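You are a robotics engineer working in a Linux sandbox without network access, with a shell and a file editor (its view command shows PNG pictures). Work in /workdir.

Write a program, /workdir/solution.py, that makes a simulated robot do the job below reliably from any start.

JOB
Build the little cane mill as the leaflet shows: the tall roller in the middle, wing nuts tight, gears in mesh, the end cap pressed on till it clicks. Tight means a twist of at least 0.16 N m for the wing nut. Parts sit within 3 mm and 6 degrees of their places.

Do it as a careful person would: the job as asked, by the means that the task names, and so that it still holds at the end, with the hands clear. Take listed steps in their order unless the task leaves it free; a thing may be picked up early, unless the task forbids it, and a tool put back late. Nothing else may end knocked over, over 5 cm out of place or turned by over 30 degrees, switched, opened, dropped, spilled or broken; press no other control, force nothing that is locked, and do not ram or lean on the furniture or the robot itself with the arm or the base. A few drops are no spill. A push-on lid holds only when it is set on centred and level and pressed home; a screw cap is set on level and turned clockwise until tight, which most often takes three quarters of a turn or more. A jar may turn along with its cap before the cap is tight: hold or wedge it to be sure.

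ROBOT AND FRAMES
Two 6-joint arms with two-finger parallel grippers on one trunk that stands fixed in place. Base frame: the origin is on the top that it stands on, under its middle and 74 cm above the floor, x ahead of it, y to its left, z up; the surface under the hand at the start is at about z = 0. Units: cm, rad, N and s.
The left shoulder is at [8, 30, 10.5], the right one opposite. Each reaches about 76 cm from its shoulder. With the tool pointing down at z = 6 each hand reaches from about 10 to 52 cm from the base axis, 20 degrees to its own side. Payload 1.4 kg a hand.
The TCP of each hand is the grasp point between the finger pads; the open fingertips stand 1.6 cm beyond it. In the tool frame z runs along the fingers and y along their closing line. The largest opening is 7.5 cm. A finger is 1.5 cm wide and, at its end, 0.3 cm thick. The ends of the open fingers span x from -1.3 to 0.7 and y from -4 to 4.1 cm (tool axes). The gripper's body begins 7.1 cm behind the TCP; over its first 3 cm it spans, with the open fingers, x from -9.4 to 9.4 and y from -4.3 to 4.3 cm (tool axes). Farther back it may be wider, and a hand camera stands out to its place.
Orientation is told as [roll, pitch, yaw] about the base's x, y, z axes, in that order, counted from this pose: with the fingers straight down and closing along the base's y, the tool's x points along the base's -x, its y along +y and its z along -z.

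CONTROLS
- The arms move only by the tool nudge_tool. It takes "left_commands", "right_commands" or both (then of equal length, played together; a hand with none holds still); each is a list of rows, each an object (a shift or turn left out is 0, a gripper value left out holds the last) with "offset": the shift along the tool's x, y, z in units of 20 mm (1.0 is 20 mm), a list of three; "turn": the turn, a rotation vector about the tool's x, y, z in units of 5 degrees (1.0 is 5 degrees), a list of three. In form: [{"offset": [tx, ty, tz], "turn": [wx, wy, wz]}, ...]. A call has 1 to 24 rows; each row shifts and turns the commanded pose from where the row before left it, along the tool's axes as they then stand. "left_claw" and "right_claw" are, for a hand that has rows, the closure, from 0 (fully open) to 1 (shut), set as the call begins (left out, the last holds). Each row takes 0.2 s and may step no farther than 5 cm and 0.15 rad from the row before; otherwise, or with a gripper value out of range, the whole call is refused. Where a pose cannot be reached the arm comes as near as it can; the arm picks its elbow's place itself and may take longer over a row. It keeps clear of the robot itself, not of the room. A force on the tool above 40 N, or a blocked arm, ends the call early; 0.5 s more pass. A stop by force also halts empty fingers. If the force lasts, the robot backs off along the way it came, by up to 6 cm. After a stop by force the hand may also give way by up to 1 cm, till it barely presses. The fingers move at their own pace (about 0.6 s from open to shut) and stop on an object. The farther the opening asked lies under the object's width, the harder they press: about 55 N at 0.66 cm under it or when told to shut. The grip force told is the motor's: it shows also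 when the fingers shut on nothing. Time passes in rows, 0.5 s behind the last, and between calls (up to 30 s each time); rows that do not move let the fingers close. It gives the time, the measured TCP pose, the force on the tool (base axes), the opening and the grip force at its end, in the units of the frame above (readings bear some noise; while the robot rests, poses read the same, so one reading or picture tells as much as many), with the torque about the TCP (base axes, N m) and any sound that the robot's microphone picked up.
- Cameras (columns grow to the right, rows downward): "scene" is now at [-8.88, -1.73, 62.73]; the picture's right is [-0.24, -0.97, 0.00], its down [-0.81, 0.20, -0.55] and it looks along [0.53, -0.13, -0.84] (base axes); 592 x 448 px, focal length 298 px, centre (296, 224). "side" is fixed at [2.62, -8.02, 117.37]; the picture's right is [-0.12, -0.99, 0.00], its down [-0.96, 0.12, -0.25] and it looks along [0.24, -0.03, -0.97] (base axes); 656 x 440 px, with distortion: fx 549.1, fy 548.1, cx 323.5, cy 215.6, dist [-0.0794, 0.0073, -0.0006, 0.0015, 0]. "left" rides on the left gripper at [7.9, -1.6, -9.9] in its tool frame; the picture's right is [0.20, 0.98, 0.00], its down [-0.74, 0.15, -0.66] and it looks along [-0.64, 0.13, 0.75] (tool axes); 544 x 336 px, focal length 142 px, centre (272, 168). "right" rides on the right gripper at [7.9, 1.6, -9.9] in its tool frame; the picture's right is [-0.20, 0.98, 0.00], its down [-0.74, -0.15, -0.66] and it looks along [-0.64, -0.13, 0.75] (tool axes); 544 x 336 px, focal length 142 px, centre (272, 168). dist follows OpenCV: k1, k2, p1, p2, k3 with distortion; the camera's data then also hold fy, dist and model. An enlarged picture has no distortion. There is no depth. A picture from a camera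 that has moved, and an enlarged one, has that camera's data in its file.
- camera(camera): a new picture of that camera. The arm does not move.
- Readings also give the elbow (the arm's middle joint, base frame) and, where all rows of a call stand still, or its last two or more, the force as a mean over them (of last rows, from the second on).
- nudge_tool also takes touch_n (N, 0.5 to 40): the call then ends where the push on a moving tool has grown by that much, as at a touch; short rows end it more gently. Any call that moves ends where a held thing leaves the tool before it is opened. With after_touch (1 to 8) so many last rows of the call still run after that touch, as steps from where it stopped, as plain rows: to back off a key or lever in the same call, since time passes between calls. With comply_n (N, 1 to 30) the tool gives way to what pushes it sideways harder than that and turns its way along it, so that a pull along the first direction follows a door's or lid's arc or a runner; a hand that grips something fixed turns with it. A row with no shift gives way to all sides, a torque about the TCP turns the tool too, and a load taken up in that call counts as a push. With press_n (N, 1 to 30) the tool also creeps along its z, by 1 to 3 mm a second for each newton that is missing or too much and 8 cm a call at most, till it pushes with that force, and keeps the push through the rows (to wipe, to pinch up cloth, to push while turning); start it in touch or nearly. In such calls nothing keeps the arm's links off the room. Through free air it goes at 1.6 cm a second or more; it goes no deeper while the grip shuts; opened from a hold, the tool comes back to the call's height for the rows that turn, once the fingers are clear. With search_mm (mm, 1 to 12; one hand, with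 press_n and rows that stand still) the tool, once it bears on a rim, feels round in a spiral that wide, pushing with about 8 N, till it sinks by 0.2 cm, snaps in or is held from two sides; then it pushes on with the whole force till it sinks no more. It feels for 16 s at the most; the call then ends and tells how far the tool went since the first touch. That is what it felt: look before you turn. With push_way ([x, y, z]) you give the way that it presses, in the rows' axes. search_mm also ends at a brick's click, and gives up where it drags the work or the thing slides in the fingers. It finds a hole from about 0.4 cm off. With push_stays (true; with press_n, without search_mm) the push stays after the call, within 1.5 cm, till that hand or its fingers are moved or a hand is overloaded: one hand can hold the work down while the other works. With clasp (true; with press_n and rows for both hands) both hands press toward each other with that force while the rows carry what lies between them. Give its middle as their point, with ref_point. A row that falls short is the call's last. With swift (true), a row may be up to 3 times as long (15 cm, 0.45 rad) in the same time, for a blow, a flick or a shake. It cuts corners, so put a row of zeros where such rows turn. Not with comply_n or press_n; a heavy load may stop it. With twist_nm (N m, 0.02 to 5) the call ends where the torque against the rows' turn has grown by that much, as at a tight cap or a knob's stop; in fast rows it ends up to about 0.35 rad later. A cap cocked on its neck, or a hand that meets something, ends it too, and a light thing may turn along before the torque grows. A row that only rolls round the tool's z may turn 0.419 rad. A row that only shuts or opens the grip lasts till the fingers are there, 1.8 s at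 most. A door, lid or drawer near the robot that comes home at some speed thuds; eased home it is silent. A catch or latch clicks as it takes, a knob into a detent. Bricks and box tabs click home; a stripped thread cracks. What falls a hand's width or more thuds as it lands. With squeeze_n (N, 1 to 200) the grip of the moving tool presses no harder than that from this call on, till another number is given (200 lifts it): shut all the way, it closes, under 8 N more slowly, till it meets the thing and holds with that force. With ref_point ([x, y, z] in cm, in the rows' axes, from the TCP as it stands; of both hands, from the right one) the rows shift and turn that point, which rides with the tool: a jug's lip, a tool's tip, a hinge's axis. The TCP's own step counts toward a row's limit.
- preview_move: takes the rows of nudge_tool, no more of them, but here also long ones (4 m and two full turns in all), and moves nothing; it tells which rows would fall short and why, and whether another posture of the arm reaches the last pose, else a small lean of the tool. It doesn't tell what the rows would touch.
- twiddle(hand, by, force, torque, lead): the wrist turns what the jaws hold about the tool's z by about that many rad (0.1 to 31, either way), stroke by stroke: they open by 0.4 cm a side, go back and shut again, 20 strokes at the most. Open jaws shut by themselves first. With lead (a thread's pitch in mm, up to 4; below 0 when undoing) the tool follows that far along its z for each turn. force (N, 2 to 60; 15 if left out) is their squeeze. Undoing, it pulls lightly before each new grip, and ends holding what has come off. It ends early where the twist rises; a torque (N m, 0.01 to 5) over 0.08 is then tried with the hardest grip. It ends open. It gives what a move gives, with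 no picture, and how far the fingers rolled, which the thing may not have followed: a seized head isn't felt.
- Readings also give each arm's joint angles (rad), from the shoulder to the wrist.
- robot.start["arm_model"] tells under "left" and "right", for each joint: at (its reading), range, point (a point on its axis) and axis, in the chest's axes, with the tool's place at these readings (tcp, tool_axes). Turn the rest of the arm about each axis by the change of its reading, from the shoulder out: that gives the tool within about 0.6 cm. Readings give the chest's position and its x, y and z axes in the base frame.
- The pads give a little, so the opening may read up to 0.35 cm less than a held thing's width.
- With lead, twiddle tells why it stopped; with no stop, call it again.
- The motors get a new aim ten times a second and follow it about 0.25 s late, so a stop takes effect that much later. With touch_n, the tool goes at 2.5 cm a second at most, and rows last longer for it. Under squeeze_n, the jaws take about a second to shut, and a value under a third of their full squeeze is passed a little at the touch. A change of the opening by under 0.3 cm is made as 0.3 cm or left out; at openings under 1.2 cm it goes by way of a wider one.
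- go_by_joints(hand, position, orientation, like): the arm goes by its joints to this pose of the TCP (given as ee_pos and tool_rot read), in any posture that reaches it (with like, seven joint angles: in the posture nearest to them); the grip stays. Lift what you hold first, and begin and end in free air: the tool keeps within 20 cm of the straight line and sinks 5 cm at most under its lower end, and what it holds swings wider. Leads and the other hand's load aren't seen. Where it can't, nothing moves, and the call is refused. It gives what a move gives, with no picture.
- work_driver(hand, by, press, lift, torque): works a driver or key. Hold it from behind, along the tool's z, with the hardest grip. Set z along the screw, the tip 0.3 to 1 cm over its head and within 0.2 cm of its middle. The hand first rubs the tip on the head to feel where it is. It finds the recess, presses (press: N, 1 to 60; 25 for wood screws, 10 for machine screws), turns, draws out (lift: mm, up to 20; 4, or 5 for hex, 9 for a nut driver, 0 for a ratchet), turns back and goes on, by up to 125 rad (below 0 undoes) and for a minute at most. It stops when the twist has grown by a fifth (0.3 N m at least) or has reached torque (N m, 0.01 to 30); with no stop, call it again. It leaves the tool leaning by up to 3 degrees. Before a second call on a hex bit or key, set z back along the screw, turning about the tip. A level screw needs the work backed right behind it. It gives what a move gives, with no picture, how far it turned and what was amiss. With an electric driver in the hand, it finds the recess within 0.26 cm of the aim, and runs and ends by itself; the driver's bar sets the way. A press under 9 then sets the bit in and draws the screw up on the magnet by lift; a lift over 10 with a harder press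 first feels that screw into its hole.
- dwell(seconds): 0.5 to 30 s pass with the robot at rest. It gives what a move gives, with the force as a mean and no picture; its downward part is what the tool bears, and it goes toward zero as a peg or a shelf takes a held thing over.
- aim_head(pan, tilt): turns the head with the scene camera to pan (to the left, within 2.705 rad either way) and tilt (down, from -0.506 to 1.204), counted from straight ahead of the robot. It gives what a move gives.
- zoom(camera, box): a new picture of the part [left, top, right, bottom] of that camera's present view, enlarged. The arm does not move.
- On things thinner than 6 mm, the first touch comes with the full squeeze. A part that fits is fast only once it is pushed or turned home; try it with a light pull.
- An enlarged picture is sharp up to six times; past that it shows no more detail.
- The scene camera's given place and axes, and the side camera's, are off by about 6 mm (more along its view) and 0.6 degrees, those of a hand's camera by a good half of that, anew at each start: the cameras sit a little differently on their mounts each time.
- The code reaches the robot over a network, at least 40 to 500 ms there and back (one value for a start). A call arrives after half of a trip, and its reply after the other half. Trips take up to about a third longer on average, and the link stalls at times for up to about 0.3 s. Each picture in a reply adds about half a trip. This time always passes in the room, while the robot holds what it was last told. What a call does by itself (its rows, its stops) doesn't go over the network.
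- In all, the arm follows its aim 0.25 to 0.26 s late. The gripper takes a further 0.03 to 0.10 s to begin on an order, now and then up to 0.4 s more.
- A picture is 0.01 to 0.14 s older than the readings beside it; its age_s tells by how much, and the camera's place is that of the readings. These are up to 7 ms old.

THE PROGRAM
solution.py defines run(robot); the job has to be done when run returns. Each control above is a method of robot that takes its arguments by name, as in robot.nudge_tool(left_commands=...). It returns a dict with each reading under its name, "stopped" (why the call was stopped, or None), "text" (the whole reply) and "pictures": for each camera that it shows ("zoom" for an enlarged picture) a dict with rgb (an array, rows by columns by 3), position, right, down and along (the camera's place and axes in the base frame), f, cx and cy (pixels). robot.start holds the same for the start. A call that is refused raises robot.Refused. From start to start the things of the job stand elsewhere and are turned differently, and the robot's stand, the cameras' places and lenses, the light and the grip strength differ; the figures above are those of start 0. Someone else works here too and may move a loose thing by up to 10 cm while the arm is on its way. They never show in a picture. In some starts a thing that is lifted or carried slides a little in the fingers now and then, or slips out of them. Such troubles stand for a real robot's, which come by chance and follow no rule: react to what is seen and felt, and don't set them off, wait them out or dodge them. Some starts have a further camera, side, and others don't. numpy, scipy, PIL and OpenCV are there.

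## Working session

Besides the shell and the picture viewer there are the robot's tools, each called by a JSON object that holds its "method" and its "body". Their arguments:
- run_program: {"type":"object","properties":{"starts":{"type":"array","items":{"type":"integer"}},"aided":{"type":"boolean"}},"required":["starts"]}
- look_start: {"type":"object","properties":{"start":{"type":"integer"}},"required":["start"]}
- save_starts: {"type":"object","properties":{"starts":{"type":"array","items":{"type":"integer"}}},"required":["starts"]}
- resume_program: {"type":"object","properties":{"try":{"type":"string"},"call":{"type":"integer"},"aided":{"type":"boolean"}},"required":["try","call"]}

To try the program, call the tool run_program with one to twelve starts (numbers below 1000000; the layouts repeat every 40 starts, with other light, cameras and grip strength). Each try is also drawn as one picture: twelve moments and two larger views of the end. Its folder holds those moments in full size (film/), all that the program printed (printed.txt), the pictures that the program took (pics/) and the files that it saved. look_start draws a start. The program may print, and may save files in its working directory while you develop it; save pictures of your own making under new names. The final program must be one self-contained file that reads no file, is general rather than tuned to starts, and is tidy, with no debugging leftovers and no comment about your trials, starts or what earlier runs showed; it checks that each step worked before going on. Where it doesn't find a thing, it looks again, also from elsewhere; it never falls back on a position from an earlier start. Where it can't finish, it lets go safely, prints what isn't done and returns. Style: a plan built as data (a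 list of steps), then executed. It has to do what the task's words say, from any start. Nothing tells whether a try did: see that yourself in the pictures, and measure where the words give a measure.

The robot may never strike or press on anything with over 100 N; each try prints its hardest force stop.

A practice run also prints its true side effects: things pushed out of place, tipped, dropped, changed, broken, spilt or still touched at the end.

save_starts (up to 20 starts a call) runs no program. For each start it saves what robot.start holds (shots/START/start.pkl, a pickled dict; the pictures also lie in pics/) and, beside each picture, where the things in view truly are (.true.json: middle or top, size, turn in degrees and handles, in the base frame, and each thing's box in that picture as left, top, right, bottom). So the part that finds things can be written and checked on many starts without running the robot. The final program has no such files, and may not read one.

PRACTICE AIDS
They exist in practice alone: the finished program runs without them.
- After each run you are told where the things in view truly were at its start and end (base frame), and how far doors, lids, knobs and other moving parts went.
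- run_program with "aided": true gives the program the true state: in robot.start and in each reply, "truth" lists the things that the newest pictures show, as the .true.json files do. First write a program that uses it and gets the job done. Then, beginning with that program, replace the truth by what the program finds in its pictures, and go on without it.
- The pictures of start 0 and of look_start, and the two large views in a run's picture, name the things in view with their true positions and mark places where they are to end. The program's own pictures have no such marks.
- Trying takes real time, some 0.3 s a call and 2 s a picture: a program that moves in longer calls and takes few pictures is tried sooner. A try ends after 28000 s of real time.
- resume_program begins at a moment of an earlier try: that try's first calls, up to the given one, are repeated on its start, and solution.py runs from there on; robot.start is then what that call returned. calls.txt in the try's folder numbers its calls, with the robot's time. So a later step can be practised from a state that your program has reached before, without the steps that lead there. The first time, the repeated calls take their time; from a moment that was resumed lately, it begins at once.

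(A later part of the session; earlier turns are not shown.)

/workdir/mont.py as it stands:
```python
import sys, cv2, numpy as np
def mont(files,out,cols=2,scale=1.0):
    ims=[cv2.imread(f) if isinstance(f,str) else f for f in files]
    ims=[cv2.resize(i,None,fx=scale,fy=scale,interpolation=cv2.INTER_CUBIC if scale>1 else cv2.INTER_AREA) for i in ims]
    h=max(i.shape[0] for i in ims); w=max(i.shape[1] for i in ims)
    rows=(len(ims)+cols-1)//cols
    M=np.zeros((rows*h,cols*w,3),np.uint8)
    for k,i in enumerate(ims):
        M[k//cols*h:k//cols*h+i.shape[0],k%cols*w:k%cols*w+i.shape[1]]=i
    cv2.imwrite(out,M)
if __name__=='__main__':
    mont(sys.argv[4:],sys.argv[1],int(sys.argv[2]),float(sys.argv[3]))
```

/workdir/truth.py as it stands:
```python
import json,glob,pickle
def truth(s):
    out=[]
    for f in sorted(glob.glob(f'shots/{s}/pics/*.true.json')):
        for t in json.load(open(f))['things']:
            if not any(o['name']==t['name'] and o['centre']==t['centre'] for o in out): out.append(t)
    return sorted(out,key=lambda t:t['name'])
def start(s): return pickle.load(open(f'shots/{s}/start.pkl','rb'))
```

```bash
cd /workdir; cat $(ls -d runs/* | tail -1)/printed.txt; ls $(ls -d runs/* | tail -1)/pics | wc -l
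```

```text
/workdir/runs/005_start2 2 ['Refused', 'start']
matmul 0.07817578315734863
loop 0.10892343521118164
still t 1.1 real 0.7 [39.89, -29.81, 13.07] [0.003, -0.003, -0.001] [-0.1, -0.2, 0.2] [0.003, 0.435, 0.0, 1.271, 1.433, 1.567, 0.005] None []
time_s: 1.1
left_ee_pos: [39.73, 29.77, 13.21]
left_tool_rot: [-0.003, 0.002, 0.002]
left_ft_force: [0.0, -1.1, 0.2]
left_mean force: [-0.01, -0.23, -0.03]
left_torque: [0.02, -0.03, -0.03]
left_grip_width: 7.5
left_gripper_force: 0.1
left_joint angles: [0.003, 0.435, 0.0, 1.267, 1.442, 1.567, 0.005]
left_elbow: [19.1, 29.9, 34.48]
right_ee_pos: [39.89, -29.81, 13.07]
right_tool_rot: [0.003, -0.003, -0.001]
right_ft_force: [-0.1, -0.2, 0.2]
right_mean force: [0.33, 0.03, 0.12]
right_torque: [-0.01, 0.01, 0.06]
right_grip_width: 7.5
right_gripper_force: 0.0
right_joint angles: [0.003, 0.435, 0.0, 1.271, 1.433, 1.567, 0.005]
right_elbow: [19.11, -29.99, 34.51]
right joints allow a turn about the tool's z of: [2.094, -2.094]
chest position: [-0.0, 0.0, 10.49]
chest axes: [[1.0, 0.0, 0.0], [0.0, 1.0, 0.0], [0.0, 0.0, 1.0]]
head pan, tilt: [-0.18, 1.056]
['stopped', 'text', 'time_s', 'left_ee_pos', 'left_tool_rot', 'left_ft_force', 'left_mean force', 'left_torque', 'left_grip_width', 'left_gripper_force', 'left_joint angles', 'left_elbow', 'right_ee_pos', 'right_tool_rot', 'right_ft_force', 'right_mean force', 'right_torque', 'right_grip_width', 'right_gripper_force', 'right_joint angles', 'right_elbow', "right joints allow a turn about the tool's z of", 'chest position', 'chest axes', 'head pan, tilt', 'pictures']
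still t 2.0 real 0.6 [39.89, -29.81, 13.07] [0.003, -0.003, -0.001] [-0.2, -0.1, -1.0] [0.003, 0.435, 0.0, 1.271, 1.433, 1.567, 0.005] None []
x-1mm t 3.0 real 0.6 [39.99, -29.83, 13.1] [0.003, -0.005, -0.003] [-2.1, -0.5, -1.3] [0.003, 0.438, 0.0, 1.265, 1.433, 1.567, 0.005] None []
x-1mm t 4.0 real 0.6 [40.09, -29.84, 13.11] [0.003, -0.005, -0.003] [-2.6, -0.7, -1.4] [0.003, 0.442, 0.0, 1.258, 1.436, 1.567, 0.005] None []
x-1mm t 5.0 real 0.6 [40.11, -29.83, 13.09] [0.004, -0.007, -0.004] [-1.7, 0.1, 0.7] [0.003, 0.442, 0.0, 1.258, 1.435, 1.567, 0.005] None []
x-1mm t 6.0 real 0.8 [40.26, -29.77, 13.11] [0.004, -0.005, -0.002] [-3.2, -1.3, -0.8] [0.003, 0.449, 0.0, 1.248, 1.438, 1.567, 0.007] None []
x-1mm t 7.0 real 0.7 [40.4, -29.8, 13.1] [0.004, -0.005, -0.002] [-2.3, 0.5, -1.0] [0.003, 0.454, 0.0, 1.239, 1.442, 1.567, 0.005] None []
x-1mm t 7.9 real 0.7 [40.48, -29.81, 13.02] [0.004, -0.005, -0.004] [-2.3, -0.7, -1.8] [0.003, 0.459, 0.0, 1.236, 1.442, 1.567, 0.005] None []
x+1mm t 8.9 real 0.6 [40.39, -29.8, 12.97] [0.004, -0.002, -0.002] [2.9, 0.5, 0.7] [0.003, 0.459, 0.0, 1.239, 1.442, 1.567, 0.005] None []
x+1mm t 9.9 real 0.6 [40.35, -29.82, 13.05] [0.004, -0.002, -0.002] [2.4, 0.3, 0.9] [0.003, 0.456, 0.0, 1.241, 1.442, 1.567, 0.005] None []
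x+1mm t 10.9 real 0.7 [40.24, -29.78, 13.01] [0.004, 0.0, -0.002] [3.4, 0.6, 1.2] [0.003, 0.452, 0.0, 1.248, 1.442, 1.567, 0.005] None []
x+1mm t 11.8 real 0.8 [40.07, -29.77, 13.06] [0.004, 0.0, -0.002] [3.9, -0.2, 0.2] [0.003, 0.447, 0.0, 1.255, 1.44, 1.567, 0.005] None []
x+1mm t 12.8 real 0.6 [39.92, -29.8, 13.05] [0.004, 0.0, -0.002] [3.1, -0.1, 0.8] [0.003, 0.44, 0.0, 1.265, 1.436, 1.567, 0.005] None []
x+1mm t 13.8 real 0.6 [39.87, -29.81, 13.01] [0.004, 0.0, -0.002] [3.6, 1.0, 1.2] [0.003, 0.438, 0.0, 1.271, 1.435, 1.567, 0.005] None []
x+1mm t 14.8 real 0.6 [39.76, -29.79, 13.05] [0.004, 0.0, -0.002] [3.3, 0.0, 1.2] [0.003, 0.431, 0.0, 1.276, 1.433, 1.567, 0.007] None []
x+1mm t 15.8 real 0.6 [39.73, -29.8, 13.01] [0.004, 0.0, -0.002] [2.3, 0.6, 0.5] [0.003, 0.431, 0.0, 1.278, 1.431, 1.567, 0.005] None []
y+1mm t 16.7 real 0.7 [39.61, -29.75, 12.97] [0.004, 0.0, -0.002] [-3.2, 0.0, -1.7] [0.005, 0.428, 0.0, 1.286, 1.429, 1.567, 0.007] None []
y+1mm t 17.7 real 0.7 [39.65, -29.67, 13.02] [0.004, -0.002, -0.002] [-0.6, -0.6, -0.7] [0.007, 0.426, 0.0, 1.285, 1.429, 1.567, 0.009] None []
y+1mm t 18.7 real 0.6 [39.69, -29.56, 13.07] [0.004, -0.004, 0.0] [-1.4, 0.3, -1.2] [0.01, 0.428, 0.0, 1.281, 1.429, 1.567, 0.01] None []
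y+1mm t 19.6 real 0.6 [39.71, -29.46, 13.08] [0.004, -0.004, 0.0] [-4.5, -0.6, -1.6] [0.012, 0.428, 0.0, 1.281, 1.429, 1.567, 0.012] None []
y+1mm t 20.6 real 0.6 [39.69, -29.37, 13.05] [0.004, -0.004, 0.0] [1.4, -0.4, 1.0] [0.016, 0.426, 0.0, 1.283, 1.429, 1.567, 0.016] None []
y+1mm t 21.6 real 0.6 [39.68, -29.25, 13.02] [0.004, -0.004, 0.0] [-1.7, -0.1, -0.6] [0.019, 0.428, 0.0, 1.283, 1.429, 1.567, 0.017] None []
y-1mm t 22.6 real 0.6 [39.67, -29.28, 13.03] [0.004, -0.004, 0.0] [0.4, -0.4, 0.6] [0.017, 0.426, 0.0, 1.283, 1.429, 1.567, 0.017] None []
y-1mm t 23.6 real 0.7 [39.67, -29.36, 13.02] [0.004, -0.002, -0.002] [1.3, 1.4, 1.1] [0.016, 0.426, 0.0, 1.285, 1.429, 1.567, 0.017] None []
y-1mm t 24.6 real 0.6 [39.7, -29.51, 13.03] [0.004, -0.004, -0.004] [5.8, 0.2, 1.6] [0.01, 0.426, 0.0, 1.285, 1.428, 1.567, 0.016] None []
y-1mm t 25.5 real 0.6 [39.74, -29.59, 13.12] [0.004, -0.005, -0.004] [-1.7, 0.2, -1.0] [0.009, 0.428, 0.0, 1.278, 1.431, 1.567, 0.014] None []
y-1mm t 26.5 real 0.6 [39.74, -29.68, 13.13] [0.004, -0.005, -0.005] [-1.7, -0.2, -1.1] [0.007, 0.428, 0.0, 1.278, 1.431, 1.567, 0.01] None []
y-1mm t 27.5 real 0.6 [39.71, -29.78, 13.08] [0.004, -0.003, -0.005] [-2.4, -0.3, -0.7] [0.003, 0.428, 0.0, 1.281, 1.429, 1.567, 0.009] None []
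y-1mm t 28.5 real 0.6 [39.67, -29.85, 13.06] [0.004, -0.002, -0.005] [2.7, 1.1, 1.4] [0.002, 0.426, 0.0, 1.283, 1.429, 1.567, 0.007] None []
y-1mm t 29.4 real 0.7 [39.63, -29.98, 13.03] [0.004, 0.0, -0.005] [3.7, 0.4, 0.6] [-0.002, 0.426, 0.0, 1.285, 1.429, 1.567, 0.003] None []
z-1mm t 30.4 real 0.7 [39.69, -30.05, 13.21] [0.003, -0.005, -0.005] [-1.0, 0.3, -2.7] [-0.002, 0.426, 0.0, 1.278, 1.433, 1.567, 0.003] None []
z-1mm t 31.4 real 0.6 [39.71, -30.05, 13.2] [0.003, -0.005, -0.005] [-1.0, 0.2, -0.9] [-0.002, 0.428, 0.0, 1.278, 1.433, 1.567, 0.003] None []
z-1mm t 32.4 real 0.6 [39.74, -30.0, 13.4] [0.003, -0.005, -0.005] [-2.2, 1.3, -0.6] [-0.002, 0.428, 0.0, 1.267, 1.442, 1.567, 0.003] None []
z-1mm t 33.4 real 2.1 [39.67, -29.98, 13.43] [0.003, -0.003, -0.005] [-1.8, 0.1, -1.2] [-0.002, 0.428, 0.0, 1.267, 1.445, 1.567, 0.003] None []
z-1mm t 34.4 real 0.6 [39.67, -29.98, 13.49] [0.003, -0.003, -0.003] [-0.1, -0.5, -0.6] [-0.002, 0.428, 0.0, 1.264, 1.447, 1.567, 0.003] None []
z-1mm t 35.4 real 0.7 [39.69, -29.96, 13.66] [0.003, -0.005, -0.003] [-4.1, -0.4, -2.2] [0.0, 0.428, 0.0, 1.257, 1.452, 1.567, 0.003] None []
z+1mm t 36.4 real 0.6 [39.67, -30.05, 13.59] [0.003, -0.005, -0.005] [-0.4, -0.6, 0.1] [-0.003, 0.428, 0.0, 1.26, 1.45, 1.567, 0.002] None []
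z+1mm t 37.4 real 0.6 [39.65, -30.02, 13.51] [0.003, -0.001, -0.003] [0.2, 0.0, 1.4] [-0.002, 0.428, 0.0, 1.264, 1.449, 1.567, 0.002] None []
z+1mm t 38.4 real 0.6 [39.61, -30.01, 13.38] [0.003, -0.001, -0.003] [2.3, 0.7, 0.9] [-0.002, 0.428, 0.0, 1.269, 1.443, 1.567, 0.002] None []
z+1mm t 39.3 real 0.5 [39.66, -30.02, 13.31] [0.003, -0.001, -0.003] [0.7, -0.9, 1.1] [-0.002, 0.428, 0.0, 1.271, 1.44, 1.567, 0.002] None []
z+1mm t 40.3 real 0.6 [39.63, -30.02, 13.19] [0.003, 0.0, -0.003] [3.0, 0.7, 0.6] [-0.002, 0.428, 0.0, 1.278, 1.436, 1.567, 0.002] None []
z+1mm t 41.3 real 0.7 [39.6, -29.98, 13.01] [0.003, 0.0, -0.003] [2.0, 0.6, 0.2] [-0.002, 0.426, 0.0, 1.286, 1.431, 1.567, 0.002] None []
z+1mm t 42.3 real 0.6 [39.66, -30.03, 12.95] [0.003, -0.001, -0.003] [5.1, -0.2, 1.4] [-0.002, 0.426, 0.0, 1.288, 1.426, 1.567, 0.002] None []
z+1mm t 43.3 real 0.6 [39.62, -30.02, 12.84] [0.003, -0.001, -0.003] [2.0, 0.0, 1.1] [-0.002, 0.426, 0.0, 1.293, 1.422, 1.567, 0.002] None []
dwell t 46.1 real 1.5 [39.62, -30.02, 12.84] [0.003, 0.0, -0.003] [2.3, -0.1, -0.5] [-0.002, 0.426, 0.0, 1.293, 1.422, 1.567, 0.002] None []
go [30, -30, 15] t 47.3 real 0.9 [29.92, -29.97, 15.01] [0.003, 0.0, -0.003] [2.7, 0.0, 1.9] [0.0, 0.045, 0.0, 1.679, 1.417, 1.567, 0.003] None []
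still t 48.3 real 0.6 [29.9, -29.97, 15.01] [0.004, 0.001, -0.003] [1.9, -0.1, 1.1] [0.0, 0.045, 0.0, 1.679, 1.417, 1.567, 0.003] None []
go [30, -20, 15] t 49.5 real 0.8 [29.98, -20.0, 15.06] [0.005, -0.004, 0.0] [0.2, 0.4, -0.2] [0.337, 0.108, 0.0, 1.609, 1.419, 1.567, 0.337] None []
still t 50.5 real 0.6 [29.99, -19.96, 15.05] [0.007, -0.005, 0.002] [-0.7, 0.7, -0.8] [0.339, 0.108, 0.0, 1.609, 1.417, 1.566, 0.337] None []
go [35, -30, 14] t 51.7 real 1.1 [35.0, -29.91, 14.06] [0.005, -0.003, -0.004] [-3.3, 0.0, -1.9] [0.0, 0.236, 0.0, 1.499, 1.403, 1.566, 0.002] None []
still t 52.7 real 0.8 [35.02, -29.94, 14.05] [0.005, -0.005, -0.004] [-2.2, -0.2, -0.8] [-0.002, 0.236, 0.0, 1.499, 1.401, 1.566, 0.003] None []
go [30, -30, 15] t 53.8 real 0.8 [30.1, -29.93, 14.97] [0.005, -0.002, -0.004] [2.8, -0.3, 1.9] [-0.002, 0.051, 0.0, 1.676, 1.414, 1.566, 0.002] None []
still t 54.7 real 0.7 [29.98, -29.91, 14.95] [0.005, 0.0, -0.003] [1.5, 0.7, 0.6] [-0.002, 0.047, 0.0, 1.681, 1.414, 1.566, 0.003] None []
time_s: 53.8
left_ee_pos: [39.74, 29.78, 13.22]
left_tool_rot: [-0.003, 0.002, 0.002]
left_ft_force: [0.0, -0.6, 0.0]
left_torque: [0.03, -0.03, -0.04]
left_grip_width: 7.5
left_gripper_force: 0.0
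left_joint angles: [0.003, 0.435, 0.0, 1.267, 1.442, 1.567, 0.005]
left_elbow: [19.09, 29.98, 34.5]
right_ee_pos: [30.1, -29.93, 14.97]
right_tool_rot: [0.005, -0.002, -0.004]
right_ft_force: [2.8, -0.3, 1.9]
right_torque: [0.05, -0.02, -0.01]
right_grip_width: 7.5
right_gripper_force: 0.0
right_joint angles: [-0.002, 0.051, 0.0, 1.676, 1.414, 1.566, 0.002]
right_elbow: [9.29, -30.02, 36.89]
chest position: [-0.0, 0.0, 10.49]
chest axes: [[1.0, 0.0, 0.0], [0.0, 1.0, 0.0], [0.0, 0.0, 1.0]]
head pan, tilt: [-0.18, 1.056]
{'stopped': None, 'text': 'right hand would fall short: row 2, 3, 4, 5, 6 (row 2: joint 4 at its end (1 is at the shoulder); short by 1.1 cm and 0.0 rad; no clear posture reaches the last pose from here; it does with the tool turned by [0.0, -0.524, 0.0] rad about the base axes)', 'right hand would fall short': 'row 2, 3, 4, 5, 6 (row 2: joint 4 at its end (1 is at the shoulder); short by 1.1 cm and 0.0 rad; no clear posture reaches the last pose from here; it does with the tool turned by [0.0, -0.524, 0.0] rad about the base axes)', 'pictures': {}}
up t 56.2 real 0.8 [29.98, -29.97, 17.84] [0.005, -0.003, -0.005] [-2.2, -0.2, -1.9] [-0.002, 0.059, 0.0, 1.55, 1.527, 1.566, 0.002] None []
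time_s: 56.2
left_ee_pos: [39.74, 29.78, 13.22]
left_tool_rot: [-0.003, 0.002, 0.002]
left_ft_force: [0.1, -0.5, 0.1]
left_torque: [-0.02, -0.01, -0.01]
left_grip_width: 7.5
left_gripper_force: 0.0
left_joint angles: [0.003, 0.435, 0.0, 1.267, 1.442, 1.567, 0.005]
left_elbow: [19.09, 29.98, 34.5]
right_ee_pos: [29.98, -29.97, 17.84]
right_tool_rot: [0.005, -0.003, -0.005]
right_ft_force: [-2.2, -0.2, -1.9]
right_torque: [0.02, -0.02, -0.03]
right_grip_width: 7.5
right_gripper_force: 0.1
right_joint angles: [-0.002, 0.059, 0.0, 1.55, 1.527, 1.566, 0.002]
right_elbow: [9.59, -30.0, 36.89]
right hand out of reach, approached as far as the arm can: row 2 (row 2: joint 4 at its end (1 is at the shoulder); short by 1.1 cm and 0.0 rad)
right joints allow a turn about the tool's z of: [1.92, -1.92]
chest position: [-0.0, 0.0, 10.49]
chest axes: [[1.0, 0.0, 0.0], [0.0, 1.0, 0.0], [0.0, 0.0, 1.0]]
head pan, tilt: [-0.18, 1.056]
down t 57.5 real 0.9 [29.97, -29.92, 11.92] [0.005, -0.002, -0.003] [3.3, 0.6, 1.5] [-0.002, 0.044, 0.0, 1.805, 1.293, 1.566, 0.002] None []
time_s: 57.5
left_ee_pos: [39.74, 29.78, 13.22]
left_tool_rot: [-0.003, 0.002, 0.002]
left_ft_force: [0.4, 0.3, -0.4]
left_torque: [0.02, 0.03, 0.02]
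left_grip_width: 7.5
left_gripper_force: 0.0
left_joint angles: [0.003, 0.435, 0.0, 1.267, 1.442, 1.567, 0.005]
left_elbow: [19.09, 29.98, 34.5]
right_ee_pos: [29.97, -29.92, 11.92]
right_tool_rot: [0.005, -0.002, -0.003]
right_ft_force: [3.3, 0.6, 1.5]
right_torque: [0.02, 0.06, -0.02]
right_grip_width: 7.5
right_gripper_force: 0.1
right_joint angles: [-0.002, 0.044, 0.0, 1.805, 1.293, 1.566, 0.002]
right_elbow: [9.09, -29.98, 36.89]
right joints allow a turn about the tool's z of: [2.094, -2.094]
chest position: [-0.0, 0.0, 10.49]
chest axes: [[1.0, 0.0, 0.0], [0.0, 1.0, 0.0], [0.0, 0.0, 1.0]]
head pan, tilt: [-0.18, 1.056]
close t 59.3 real 1.2 [29.94, -29.96, 11.93] [0.002, 0.0, 0.0] [-0.6, -0.1, -0.9] [0.0, 0.044, 0.0, 1.805, 1.295, 1.569, 0.0] None []
time_s: 59.3
left_ee_pos: [39.74, 29.78, 13.22]
left_tool_rot: [-0.003, 0.002, 0.002]
left_ft_force: [-0.3, 0.8, 0.3]
left_mean force: [-0.11, 0.04, 0.04]
left_torque: [-0.01, 0.0, 0.03]
left_grip_width: 7.5
left_gripper_force: 0.1
left_joint angles: [0.003, 0.435, 0.0, 1.267, 1.442, 1.567, 0.005]
left_elbow: [19.09, 29.98, 34.5]
right_ee_pos: [29.94, -29.96, 11.93]
right_tool_rot: [0.002, 0.0, 0.0]
right_ft_force: [-0.6, -0.1, -0.9]
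right_mean force: [-0.18, 0.05, -0.07]
right_torque: [0.0, -0.02, 0.01]
right_grip_width: 0.0
right_gripper_force: 40.8
right_joint angles: [0.0, 0.044, 0.0, 1.805, 1.295, 1.569, 0.0]
right_elbow: [9.09, -29.98, 36.89]
right joints allow a turn about the tool's z of: [2.094, -2.094]
chest position: [-0.0, 0.0, 10.49]
chest axes: [[1.0, 0.0, 0.0], [0.0, 1.0, 0.0], [0.0, 0.0, 1.0]]
head pan, tilt: [-0.18, 1.056]
8
```

```bash
cd /workdir; mkdir -p src
cat > src/a_geo.py <<'E'
import math

import cv2
import numpy as np
from scipy import ndimage, optimize
from scipy.spatial.transform import Rotation

# ---------------------------------------------------------------- rigid motions (cm, rad)

X, Y, Z = np.eye(3)
DEG = math.pi / 180
TOOL_DOWN = np.diag([-1.0, 1.0, -1.0])


def unit(v):
    v = np.asarray(v, float)
    return v / max(np.linalg.norm(v), 1e-12)


def cross(a, b):
    a, b = np.asarray(a, float), np.asarray(b, float)
    return a[..., [1, 2, 0]] * b[..., [2, 0, 1]] - a[..., [2, 0, 1]] * b[..., [1, 2, 0]]


def rot(v):
    """Rotation matrix of a rotation vector."""
    return cv2.Rodrigues(np.asarray(v, float).reshape(3, 1))[0]


def rotvec(R):
    return Rotation.from_matrix(R[:3, :3]).as_rotvec()


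def pose(p=(0, 0, 0), R=None):
    T = np.eye(4)
    T[:3, 3] = p
    if R is not None:
        T[:3, :3] = R
    return T


def spin(angle):
    return pose(R=rot(Z * angle))


def inv(T):
    return pose(-T[:3, :3].T @ T[:3, 3], T[:3, :3].T)


def apply(T, pts):
    return np.asarray(pts, float) @ T[:3, :3].T + T[:3, 3]


def shifted(T, d):
    return pose(T[:3, 3] + d, T[:3, :3])


def turned(T, v, about):
    """T turned by the rotation vector v round the point `about`."""
    R = rot(v)
    return pose(about + R @ (T[:3, 3] - about), R @ T[:3, :3])


def blend(A, B, s):
    R = A[:3, :3] @ rot(s * rotvec(A[:3, :3].T @ B[:3, :3]))
    return pose(A[:3, 3] + s * (B[:3, 3] - A[:3, 3]), R)


def gap(A, B):
    """Distance and angle between two poses."""
    return np.linalg.norm(A[:3, 3] - B[:3, 3]), np.linalg.norm(rotvec(A[:3, :3].T @ B[:3, :3]))


def swing(a, b):
    """The shortest rotation vector that takes direction a to b."""
    axis = cross(a, b)
    if np.linalg.norm(axis) < 1e-9 and np.dot(a, b) < 0:
        return math.pi * unit(cross(a, X if abs(a[0]) < 0.9 else Y))
    return unit(axis) * math.atan2(np.linalg.norm(axis), np.dot(a, b))


def angle_between(a, b):
    return math.atan2(np.linalg.norm(cross(a, b)), np.dot(a, b))


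def wrap(angle, period=2 * math.pi):
    return (angle + period / 2) % period - period / 2


def heading(v):
    return math.atan2(v[1], v[0])


def frame(p, z, y):
    """Pose at p with the given z axis, its y axis as near to y as can be."""
    z = unit(z)
    x = unit(cross(y, z))
    return pose(p, np.column_stack([x, cross(z, x), z]))


# ---------------------------------------------------------------- the arms' kinematics

ARM_BASE = {"left": np.array([6.0, 30.0, 10.5]), "right": np.array([6.0, -30.0, 10.5])}
SHOULDER_OUT, UPPER_ARM, FOREARM, FOREARM_BEND = 2.0, 26.4, 25.224, 0.2402
WRIST_LINK, HAND_LENGTH, HAND_OFFSET = 7.4, 16.63, 4.4
JOINT_LOW = np.array([-2.58, -1.53, 0.035, -1.535, -1.535, -2.059])
JOINT_HIGH = np.array([2.58, 2.05, 3.05, 1.535, 1.535, 2.059])


def _turns(axis, a):
    R = np.zeros(np.shape(a) + (3, 3))
    i, j = (axis + 1) % 3, (axis + 2) % 3
    R[..., axis, axis] = 1
    R[..., i, i] = R[..., j, j] = np.cos(a)
    R[..., j, i] = np.sin(a)
    R[..., i, j] = -np.sin(a)
    return R


def chain(side, q):
    """Joint points (..., 6, 3), joint axes (..., 6, 3) and the tool pose (..., 4, 4)."""
    q = np.asarray(q, float)
    R1 = _turns(2, q[..., 0])
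    out, across = R1[..., 0], R1[..., 1]
    up = np.broadcast_to(Z, out.shape)

    def along(angle):
        return out * np.sin(angle)[..., None] + up * np.cos(angle)[..., None]

    pitch = q[..., 1] + q[..., 2] + q[..., 3]
    base = np.broadcast_to(ARM_BASE[side], out.shape)
    shoulder = base + SHOULDER_OUT * out
    elbow = shoulder + UPPER_ARM * along(q[..., 1])
    bend = elbow + FOREARM * along(q[..., 1] + q[..., 2] - FOREARM_BEND)
    wrist = bend + WRIST_LINK * along(pitch)
    R4 = R1 @ _turns(1, pitch)
    R = R4 @ _turns(0, q[..., 4]) @ _turns(2, q[..., 5])
    T = np.zeros(q.shape[:-1] + (4, 4))
    T[..., :3, :3], T[..., 3, 3] = R, 1
    T[..., :3, 3] = wrist + HAND_LENGTH * R[..., 2] + HAND_OFFSET * R[..., 0]
    points = np.stack([base, shoulder, elbow, bend, wrist, wrist], -2)
    axes = np.stack([up, across, across, across, R4[..., 0], R[..., 2]], -2)
    return points, axes, T


def joints_for(side, T):
    """Joint angles (..., 6) for tool poses (..., 4, 4), and how far inside their limits they lie."""
    x, z = T[..., :3, 0], T[..., :3, 2]
    w = T[..., :3, 3] - HAND_LENGTH * z - HAND_OFFSET * x - ARM_BASE[side]
    q1 = np.arctan2(w[..., 1], w[..., 0])
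    c, s = np.cos(q1), np.sin(q1)
    pitch = np.arctan2(z[..., 0] * c + z[..., 1] * s, z[..., 2]) % (2 * math.pi)
    pitch = np.where(pitch > 5.5, pitch - 2 * math.pi, pitch)
    q5 = np.arcsin(np.clip(z[..., 0] * s - z[..., 1] * c, -1, 1))
    r = np.hypot(w[..., 0], w[..., 1]) - SHOULDER_OUT - WRIST_LINK * np.sin(pitch)
    h = w[..., 2] - WRIST_LINK * np.cos(pitch)
    fold = (r * r + h * h - UPPER_ARM ** 2 - FOREARM ** 2) / (2 * UPPER_ARM * FOREARM)
    knee = np.arccos(np.clip(fold, -1, 1))
    q2 = np.arctan2(r, h) - np.arctan2(FOREARM * np.sin(knee), UPPER_ARM + FOREARM * np.cos(knee))
    q3 = knee + FOREARM_BEND
    R5 = _turns(2, q1) @ _turns(1, pitch) @ _turns(0, q5)
    q6 = np.arctan2((R5[..., 1] * x).sum(-1), (R5[..., 0] * x).sum(-1))
    q = np.stack([q1, q2, q3, pitch - q2 - q3, q5, q6], -1)
    room = np.minimum(q - JOINT_LOW, JOINT_HIGH - q).min(-1)
    return q, np.minimum(room, np.where(fold < 1, knee - 0.25, -fold))


def read_pose(reply, side):
    R = Rotation.from_euler("xyz", reply[side + "_tool_rot"]).as_matrix() @ TOOL_DOWN
    return pose(reply[side + "_ee_pos"], R)
E
cat > tmp/t1.py <<'E'
import sys; sys.path.insert(0,'.')
from truth import *
exec(open('src/a_geo.py').read())
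np.set_printoptions(precision=3,suppress=True,linewidth=150)
for s in (0,1,8,23,24):
  st=start(s)
  for side in ('left','right'):
    T=read_pose(st,side); q,m=joints_for(side,T)
    print(s,side,q,m,st[side+'_joint angles'],gap(chain(side,q)[2],T))
    p=st['pictures'][side]; C=pose(p['position'],np.column_stack([p['right'],p['down'],p['along']]))
    if s<2: print((inv(T)@C)[:3].T.ravel())
for d in (20,25,30,35,38,40,42,45,48,50,55,60,65):
  row=[]
  for tilt in (0,10,20,30,45):
   for yaw in ((0,90) if tilt==0 else (0,)):
    zs=[z for z in np.arange(0,45,.25) if joints_for('right',pose((6+d,-30,z),rot(-Y*tilt*DEG)@rot(Z*yaw*DEG)@TOOL_DOWN))[1]>0]
    row.append('%d/%d:%s'%(tilt,yaw,(float(zs[0]),float(zs[-1])) if zs else None))
  print(d,*row)
E
python3 tmp/t1.py
```

```text
0 left [-0.003  0.436  1.265  1.441  0.002 -0.007] 0.09418008024732982 [0.003, 0.435, 0.0, 1.265, 1.44, 1.569, 0.007] (np.float64(1.432144669219779e-14), np.float64(5.741900199480392e-16))
[ 0.201  0.98  -0.001 -0.738  0.151 -0.658 -0.644  0.133  0.753  7.957 -1.678 -9.927]
0 right [-1.016  0.024  1.776  1.337  0.008 -1.013] 0.19803195080082947 [-1.016, 0.024, 0.0, 1.777, 1.337, 1.58, -1.011] (np.float64(3.972054645195637e-15), np.float64(1.801023802234161e-16))
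[-0.205  0.979 -0.    -0.737 -0.154 -0.658 -0.644 -0.134  0.753  7.844  1.608 -9.814]
1 left [-0.004  0.435  1.269  1.434  0.004 -0.006] 0.10094279824293428 [0.005, 0.435, 0.0, 1.271, 1.433, 1.567, 0.005] (np.float64(1.5888218580782548e-14), np.float64(3.7385666873335487e-16))
[ 0.202  0.979 -0.002 -0.739  0.151 -0.656 -0.642  0.134  0.755  7.864 -1.654 -9.935]
1 right [-0.709  0.089  1.712  1.343  0.005 -0.709] 0.1923044508389531 [-0.709, 0.091, 0.0, 1.71, 1.344, 1.576, -0.71] (np.float64(8.881784197001252e-15), np.float64(3.6244392348902875e-16))
[-0.203  0.979 -0.001 -0.739 -0.154 -0.655 -0.642 -0.132  0.755  7.849  1.69  -9.824]
8 left [-0.004  0.431  1.336  1.369  0.002 -0.006] 0.16553959322490774 [0.003, 0.431, 0.0, 1.335, 1.37, 1.569, 0.005] (np.float64(1.507288760336424e-14), np.float64(6.256883729857198e-16))
8 right [-0.692  0.093  1.707  1.338  0.008 -0.688] 0.1972797284198784 [-0.693, 0.093, 0.0, 1.707, 1.339, 1.578, -0.689] (np.float64(1.7763568394002505e-15), np.float64(1.7113711858684876e-16))
23 left [-0.213  0.427  1.282  1.428  0.003 -0.211] 0.10677654195498265 [0.213, 0.428, 0.0, 1.281, 1.429, 1.567, 0.211] (np.float64(1.888293221827313e-14), np.float64(1.0543125063622506e-16))
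23 right [ 0.003  0.436  1.27   1.431 -0.004  0.005] 0.10441427523095204 [0.003, 0.435, 0.0, 1.271, 1.429, 1.567, 0.005] (np.float64(1.475552811121985e-14), np.float64(5.740463652843103e-16))
24 left [-0.004  0.43   1.315  1.392  0.003 -0.006] 0.14326482933732776 [0.003, 0.429, 0.0, 1.314, 1.391, 1.567, 0.005] (np.float64(1.0048591735576161e-14), np.float64(1.242030068721227e-16))
24 right [-0.665  0.099  1.7    1.343  0.009 -0.664] 0.19187720496738758 [-0.665, 0.098, 0.0, 1.7, 1.342, 1.58, -0.663] (np.float64(1.464821375527116e-14), np.float64(2.2084283628267382e-16))
20 0/0:(0.0, 17.75) 0/90:(0.0, 17.0) 10/0:(0.0, 21.25) 20/0:(0.0, 24.75) 30/0:(0.0, 29.0) 45/0:(0.0, 36.0)
25 0/0:(0.0, 17.75) 0/90:(0.0, 17.75) 10/0:(0.0, 21.75) 20/0:(0.0, 25.75) 30/0:(0.0, 30.25) 45/0:(0.0, 37.25)
30 0/0:(0.0, 16.75) 0/90:(0.0, 17.5) 10/0:(0.0, 21.25) 20/0:(0.0, 25.75) 30/0:(0.0, 30.5) 45/0:(0.0, 37.75)
35 0/0:(0.0, 14.5) 0/90:(0.0, 16.5) 10/0:(0.0, 19.75) 20/0:(0.0, 24.75) 30/0:(0.0, 29.75) 45/0:(0.0, 37.25)
38 0/0:(0.0, 12.75) 0/90:(0.0, 15.25) 10/0:(0.0, 18.5) 20/0:(0.0, 23.75) 30/0:(0.0, 29.0) 45/0:(0.0, 36.5)
40 0/0:(0.0, 11.0) 0/90:(0.0, 14.25) 10/0:(0.0, 17.25) 20/0:(0.0, 22.75) 30/0:(0.0, 28.25) 45/0:(0.0, 35.5)
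42 0/0:(0.0, 9.0) 0/90:(0.0, 12.75) 10/0:(0.0, 15.75) 20/0:(0.0, 21.75) 30/0:(0.0, 27.25) 45/0:(0.0, 34.25)
45 0/0:(0.0, 5.0) 0/90:(0.0, 10.25) 10/0:(0.0, 12.75) 20/0:(0.0, 19.25) 30/0:(0.0, 25.0) 45/0:(0.0, 32.5)
48 0/0:None 0/90:(0.0, 6.75) 10/0:(0.0, 8.25) 20/0:(0.0, 15.75) 30/0:(0.0, 22.0) 45/0:(0.0, 30.25)
50 0/0:None 0/90:(0.0, 3.5) 10/0:(0.0, 3.5) 20/0:(0.0, 12.75) 30/0:(0.0, 19.5) 45/0:(0.0, 28.5)
55 0/0:None 0/90:None 10/0:None 20/0:(0.0, 1.5) 30/0:(0.0, 12.25) 45/0:(0.0, 23.25)
60 0/0:None 0/90:None 10/0:None 20/0:None 30/0:None 45/0:(0.0, 16.25)
65 0/0:None 0/90:None 10/0:None 20/0:None 30/0:None 45/0:(0.0, 4.75)
```

```bash
cd /workdir; cat > dev.py <<'E'
import time, pickle, sys
exec(open('/workdir/src/a_geo.py').read())
np.set_printoptions(precision=3,suppress=True,linewidth=170)
def tool(p,tilt=0,az=0,roll=0):
    """tool at p leaning by tilt (deg) toward azimuth az; roll about own z"""
    return pose(p,rot(Z*az*DEG)@rot(-Y*tilt*DEG)@TOOL_DOWN@rot(Z*roll*DEG))
class Dev:
    def __init__(s,robot):
        s.r=robot; s.last=robot.start; s.log=[]; s.f=open('log.txt','w'); s.t0=time.time()
    def p(s,*a): print('%.0f'%(time.time()-s.t0),*a,file=s.f,flush=True)
    def call(s,name,**k):
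        r=getattr(s.r,name)(**k)
        if 'left_ee_pos' in r: s.last=r
        return r
    def T(s,side): return read_pose(s.last,side)
    def rows(s,A,poses):
        out=[]
        for B in poses:
            D=inv(A)@B; out.append({'offset':list(D[:3,3]/2),'turn':list(rotvec(D)/(5*DEG))}); A=B
        return out
    def move(s,side,B,step=3.0,joint=False,**k):
        A=s.T(side); d,a=gap(A,B); n=max(1,int(math.ceil(max(d/step,a/0.12))))
        if joint:
            qa,qb=joints_for(side,A)[0],joints_for(side,B)[0]; n=max(n,int(abs(qa-qb).max()/0.07)+1)
            while True:
                P=[chain(side,qa+(qb-qa)*i/n)[2] for i in range(n+1)]
                g=np.array([gap(a,b) for a,b in zip(P,P[1:])])
                if g[:,0].max()<4.5 and g[:,1].max()<.14: break
                n+=1
            P=P[1:]
        else: P=[blend(A,B,(i+1)/n) for i in range(n)]
        R=s.rows(A,P)
        for i in range(0,len(R),24): r=s.call('nudge_tool',**{side+'_commands':R[i:i+24]},**k)
        s.p('move',side,B[:3,3],'err',np.round(gap(s.T(side),B),3),r['stopped'],[v for k_,v in r.items() if 'reach' in k_])
        return r
    def claw(s,side,c,**k): return s.call('nudge_tool',**{side+'_commands':[{}],side+'_claw':c},**k)
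    def keep(s,tag,cam,r):
        p=list(r['pictures'].values())[0]
        s.log.append(dict(tag=tag,cam=cam,pic=p,state={k:v for k,v in s.last.items() if k not in('pictures','text','arm_model')},truth=r.get('truth')))
        return p
    def cam(s,cam,tag=''): return s.keep(tag,cam,s.r.camera(camera=cam))
    def zoom(s,cam,box,tag=''): return s.keep(tag,cam,s.r.zoom(camera=cam,box=[float(b) for b in box]))
    def zoom_at(s,cam,P,k,tag='',full=None):
        p=full or s.r.start['pictures'][cam]; h,w=p['rgb'].shape[:2]
        d=np.asarray(P,float)-p['position']; u=p['cx']+p['f']*(d@p['right'])/(d@p['along']); v=p['cy']+p['f']*(d@p['down'])/(d@p['along'])
        u=min(max(u,w/k/2),w-w/k/2); v=min(max(v,h/k/2),h-h/k/2)
        return s.zoom(cam,[u-w/k/2,v-h/k/2,u+w/k/2,v+h/k/2],tag)
    def save(s): pickle.dump(s.log,open('data.pkl','wb'))
E
cat > solution.py <<'E'
exec(open('/workdir/dev.py').read())
def run(robot):
    d=Dev(robot)
    yb=[t for t in robot.start['truth'] if t['name']=='bridge plate'][0]['centre'][1]
    for side,sg in (('left',1),('right',-1)):
        A=d.T(side); d.move(side,tool(A[:3,3]+[-3,0,9],25,0))
        d.move(side,chain(side,[sg*1.5,-0.5,2.0,1.0,0,0])[2],joint=True)
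    d.cam('scene','park'); d.cam('side','park')
    for cam in ('scene','side'):
        for P in ([33,yb-6,3],[33,yb+6,3],[47,yb,3],[47,yb+24,6],[28,yb+24,4],[42,yb-30,2],[24,yb-32,2]):
            d.zoom_at(cam,P,6 if cam=='side' else 5,'geo')
    d.p('geo done')
    rng=np.random.default_rng(1)
    for side,sg in (('right',-1),('left',1)):
        n=0
        d.move(side,tool([28,sg*25,25],35,-sg*20),joint=True)
        while n<14:
            T=tool([rng.uniform(27,40),yb+rng.uniform(-10,10),rng.uniform(18,24)],rng.uniform(5,40),rng.uniform(-20,80)*-sg,rng.uniform(-70,70))
            if joints_for(side,T)[1]<0.05 or apply(T,[10,0,-9])[2]<18: continue
            n+=1
            d.move(side,T,joint=True)
            f=d.cam(side,'cal'); d.zoom_at(side,[33,yb,3],2,'calz',f)
            if n<5:
                for cam in ('scene','side'): d.zoom_at(cam,apply(T,[0,0,-6]),4,'grip')
            if n==2: d.claw(side,1); d.zoom_at(side,T[:3,3],4,'closed',f)
            if n==4: d.claw(side,0.5); d.zoom_at(side,T[:3,3],3,'half',f); d.claw(side,0);d.zoom_at(side,T[:3,3],3,'open',f)
        d.move(side,tool([28,sg*25,25],35,-sg*20),joint=True)
        d.move(side,chain(side,[sg*1.5,-0.5,2.0,1.0,0,0])[2],joint=True)
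    d.save()
E
```

```text
(no output)
```

{"method": "run_program", "body": {"starts": [2,9], "aided": true}}

```text
start 2: the program ran to its end; ended at 199 s after 143 calls; force stops 0; side effects: none; picture: runs/006_start2/film.png
truly, at the start (base frame, cm): bronze bush middle [54.3, 23.3, 1.2], turned 48.0 degrees; side roller middle [59.5, 30.0, 2.3], turned 113.0 degrees; iron gear middle [42.0, -54.2, 1.2], turned -24.0 degrees; bronze bush middle [36.0, 12.2, 2.4], turned 55.0 degrees; king roller middle [46.5, 13.0, 8.9], turned -90.0 degrees; iron gear middle [47.3, -32.6, 2.4], turned -56.0 degrees; bronze bush middle [22.9, 10.4, 2.4], turned 41.0 degrees; side roller middle [46.5, 22.0, 7.2], turned -90.0 degrees; iron gear middle [46.5, -45.0, 2.4], turned -90.0 degrees; spacer tube middle [27.0, 21.0, 5.0], turned -90.0 degrees; spacer tube middle [27.0, 13.0, 5.0], turned -90.0 degrees; bridge plate middle [47.5, -7.0, 2.5], turned -90.0 degrees; mill crank middle [38.3, -29.4, 4.7], turned 90.0 degrees; wing nut middle [20.6, -2.8, 2.3], turned 108.0 degrees; end cap middle [25.4, -45.3, 2.0], turned 170.0 degrees; mill foot middle [31.2, -7.0, 7.7], turned -90.0 degrees
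truly, at the end (base frame, cm): bronze bush middle [54.3, 23.3, 1.2], turned 48.0 degrees; side roller middle [59.5, 30.0, 2.3], turned 113.0 degrees; iron gear middle [42.0, -54.2, 1.2], turned -24.0 degrees; bronze bush middle [36.0, 12.2, 2.4], turned 55.0 degrees; king roller middle [46.5, 13.0, 8.9], turned -90.0 degrees; iron gear middle [47.3, -32.6, 2.4], turned -56.0 degrees; bronze bush middle [22.9, 10.4, 2.4], turned 41.0 degrees; side roller middle [46.5, 22.0, 7.2], turned -90.0 degrees; iron gear middle [46.5, -45.0, 2.4], turned -90.0 degrees; spacer tube middle [27.0, 21.0, 5.0], turned -90.0 degrees; spacer tube middle [27.0, 13.0, 5.0], turned -90.0 degrees; bridge plate middle [47.5, -7.0, 2.5], turned -90.0 degrees; mill crank middle [38.3, -29.4, 4.7], turned 90.0 degrees; wing nut middle [20.6, -2.8, 2.3], turned 108.0 degrees; wing nut middle [21.3, -38.9, 2.3], turned 116.0 degrees; end cap middle [25.4, -45.3, 2.0], turned 170.0 degrees

start 9: the program ran to its end; ended at 216 s after 147 calls; force stops 0; side effects: none; picture: runs/006_start9/film.png
truly, at the start (base frame, cm): bronze bush middle [34.8, 29.7, 2.4], turned -54.0 degrees; side roller middle [48.4, 31.6, 7.1], turned 162.0 degrees; iron gear middle [49.6, -32.6, 2.4], turned 169.0 degrees; bronze bush middle [22.3, 9.4, 2.4], turned 118.0 degrees; king roller middle [46.5, 8.0, 8.9], turned -90.0 degrees; iron gear middle [46.5, -41.0, 2.4], turned -90.0 degrees; bronze bush middle [24.5, 23.3, 2.4], turned -9.0 degrees; side roller middle [52.3, 18.6, 7.1], turned -52.0 degrees; iron gear middle [42.2, -55.0, 2.4], turned 140.0 degrees; spacer tube middle [27.0, 16.0, 5.0], turned -90.0 degrees; spacer tube middle [27.0, 8.0, 5.0], turned -90.0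 degrees; bridge plate middle [47.5, -12.0, 2.5], turned -90.0 degrees; mill crank middle [33.3, -38.1, 4.7], turned 131.0 degrees; wing nut middle [18.1, -24.4, 1.1], turned 159.0 degrees; wing nut middle [21.7, -43.0, 2.3], turned 86.0 degrees; end cap middle [17.2, -44.4, 0.8], turned 114.0 degrees
truly, at the end (base frame, cm): bronze bush middle [34.8, 29.7, 2.4], turned -54.0 degrees; side roller middle [48.4, 31.6, 7.1], turned 162.0 degrees; iron gear middle [49.6, -32.6, 2.4], turned 169.0 degrees; bronze bush middle [22.3, 9.4, 2.4], turned 118.0 degrees; king roller middle [46.5, 8.0, 8.9], turned -90.0 degrees; iron gear middle [46.5, -41.0, 2.4], turned -90.0 degrees; bronze bush middle [24.5, 23.3, 2.4], turned -9.0 degrees; side roller middle [52.3, 18.6, 7.1], turned -52.0 degrees; iron gear middle [42.2, -55.0, 2.4], turned 140.0 degrees; spacer tube middle [27.0, 16.0, 5.0], turned -90.0 degrees; spacer tube middle [27.0, 8.0, 5.0], turned -90.0 degrees; bridge plate middle [47.5, -12.0, 2.5], turned -90.0 degrees; mill crank middle [33.3, -38.1, 4.7], turned 131.0 degrees; wing nut middle [18.1, -24.4, 1.1], turned 159.0 degrees; wing nut middle [21.7, -43.0, 2.3], turned 86.0 degrees
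```

```bash
cd /workdir; ls -d runs/*; for d in $(ls -d runs/* | tail -2); do ls -l --time-style=full-iso $d | grep -E 'solution|data|film.png'; done; cut -c1-110 $(ls -d runs/* | tail -1)/log.txt | head -24
```

```text
runs/002_start1
runs/004_start0
runs/005_start2
runs/006_start2
runs/006_start9
-rw-r--r-- 1 agent agent 61083330 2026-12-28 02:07:38.615785184 +0000 data.pkl
-rw-r--r-- 1 agent agent  1885088 1970-01-01 00:00:00.000000000 +0000 film.png
-rw-r--r-- 1 agent agent     1580 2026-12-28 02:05:02.048488161 +0000 solution.py
-rw-r--r-- 1 agent agent 61081812 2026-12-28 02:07:55.139785974 +0000 data.pkl
-rw-r--r-- 1 agent agent  1844533 1970-01-01 00:00:00.000000000 +0000 film.png
-rw-r--r-- 1 agent agent     1580 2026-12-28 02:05:01.580643354 +0000 solution.py
1 move left [36.87 29.76 22.22] err [0.097 0.008] None []
4 move left [ 7.713 54.153 19.502] err [0.27  0.007] None []
5 move right [ 36.69 -29.76  22.16] err [0.128 0.002] None []
8 move right [  7.713 -54.153  19.502] err [0.149 0.009] None []
18 geo done
21 move right [ 28. -25.  25.] err [0.18  0.013] None []
23 move right [33.654 -2.991 18.865] err [0.204 0.005] None []
27 move right [31.287 -6.231 19.819] err [0.155 0.008] None []
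32 move right [ 29.645 -16.754  22.502] err [0.151 0.002] None []
36 move right [ 33.709 -19.683  21.741] err [0.142 0.005] None []
42 move right [ 34.708 -16.798  23.039] err [0.057 0.002] None []
45 move right [28.923 -5.607 22.1  ] err [0.169 0.003] None []
52 move right [ 29.487 -20.369  23.131] err [0.034 0.006] None []
55 move right [ 30.563 -21.858  21.874] err [0.112 0.007] None []
62 move right [29.798 -9.213 22.83 ] err [0.111 0.004] None []
65 move right [28.377 -9.337 20.283] err [0.101 0.008] None []
68 move right [ 36.073 -19.427  20.257] err [0.162 0.006] None []
72 move right [ 28.427 -17.935  19.703] err [0.093 0.003] None []
74 move right [39.632 -6.507 22.747] err [0.244 0.01 ] None []
78 move right [ 35.965 -11.993  18.463] err [0.302 0.009] None []
81 move right [ 28. -25.  25.] err [0.131 0.009] None []
85 move right [  7.713 -54.153  19.502] err [0.152 0.012] None []
89 move left [28. 25. 25.] err [0.333 0.01 ] None []
92 move left [33.579 -6.298 19.77 ] err [0.49 0.01] None []
```

```bash
cd /workdir; cat > tmp/t2.py <<'E'
import pickle,sys; sys.path.insert(0,'.')
from mont import mont
L=pickle.load(open('runs/006_start2/data.pkl','rb'))
for e in L:
    for t in e['truth'] or []:
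        if t['name']=='mill foot': m=t
print(m)
def M(f,out,cols,sc): mont([e['pic']['rgb'][...,::-1].copy() for e in L if f(e)],out,cols,sc)
G=[e for e in L if e['tag']=='grip'][:6]
mont([e['pic']['rgb'][...,::-1].copy() for e in G],'tmp/a.png',2,1.15)
M(lambda e:e['tag'] in('closed','half','open'),'tmp/b.png',3,0.95)
M(lambda e:e['tag']=='park','tmp/c.png',2,1.1)
E
python3 tmp/t2.py
```

```text
Traceback (most recent call last):
  File "/workdir/tmp/t2.py", line 7, in <module>
    print(m)
          ^
NameError: name 'm' is not defined
```

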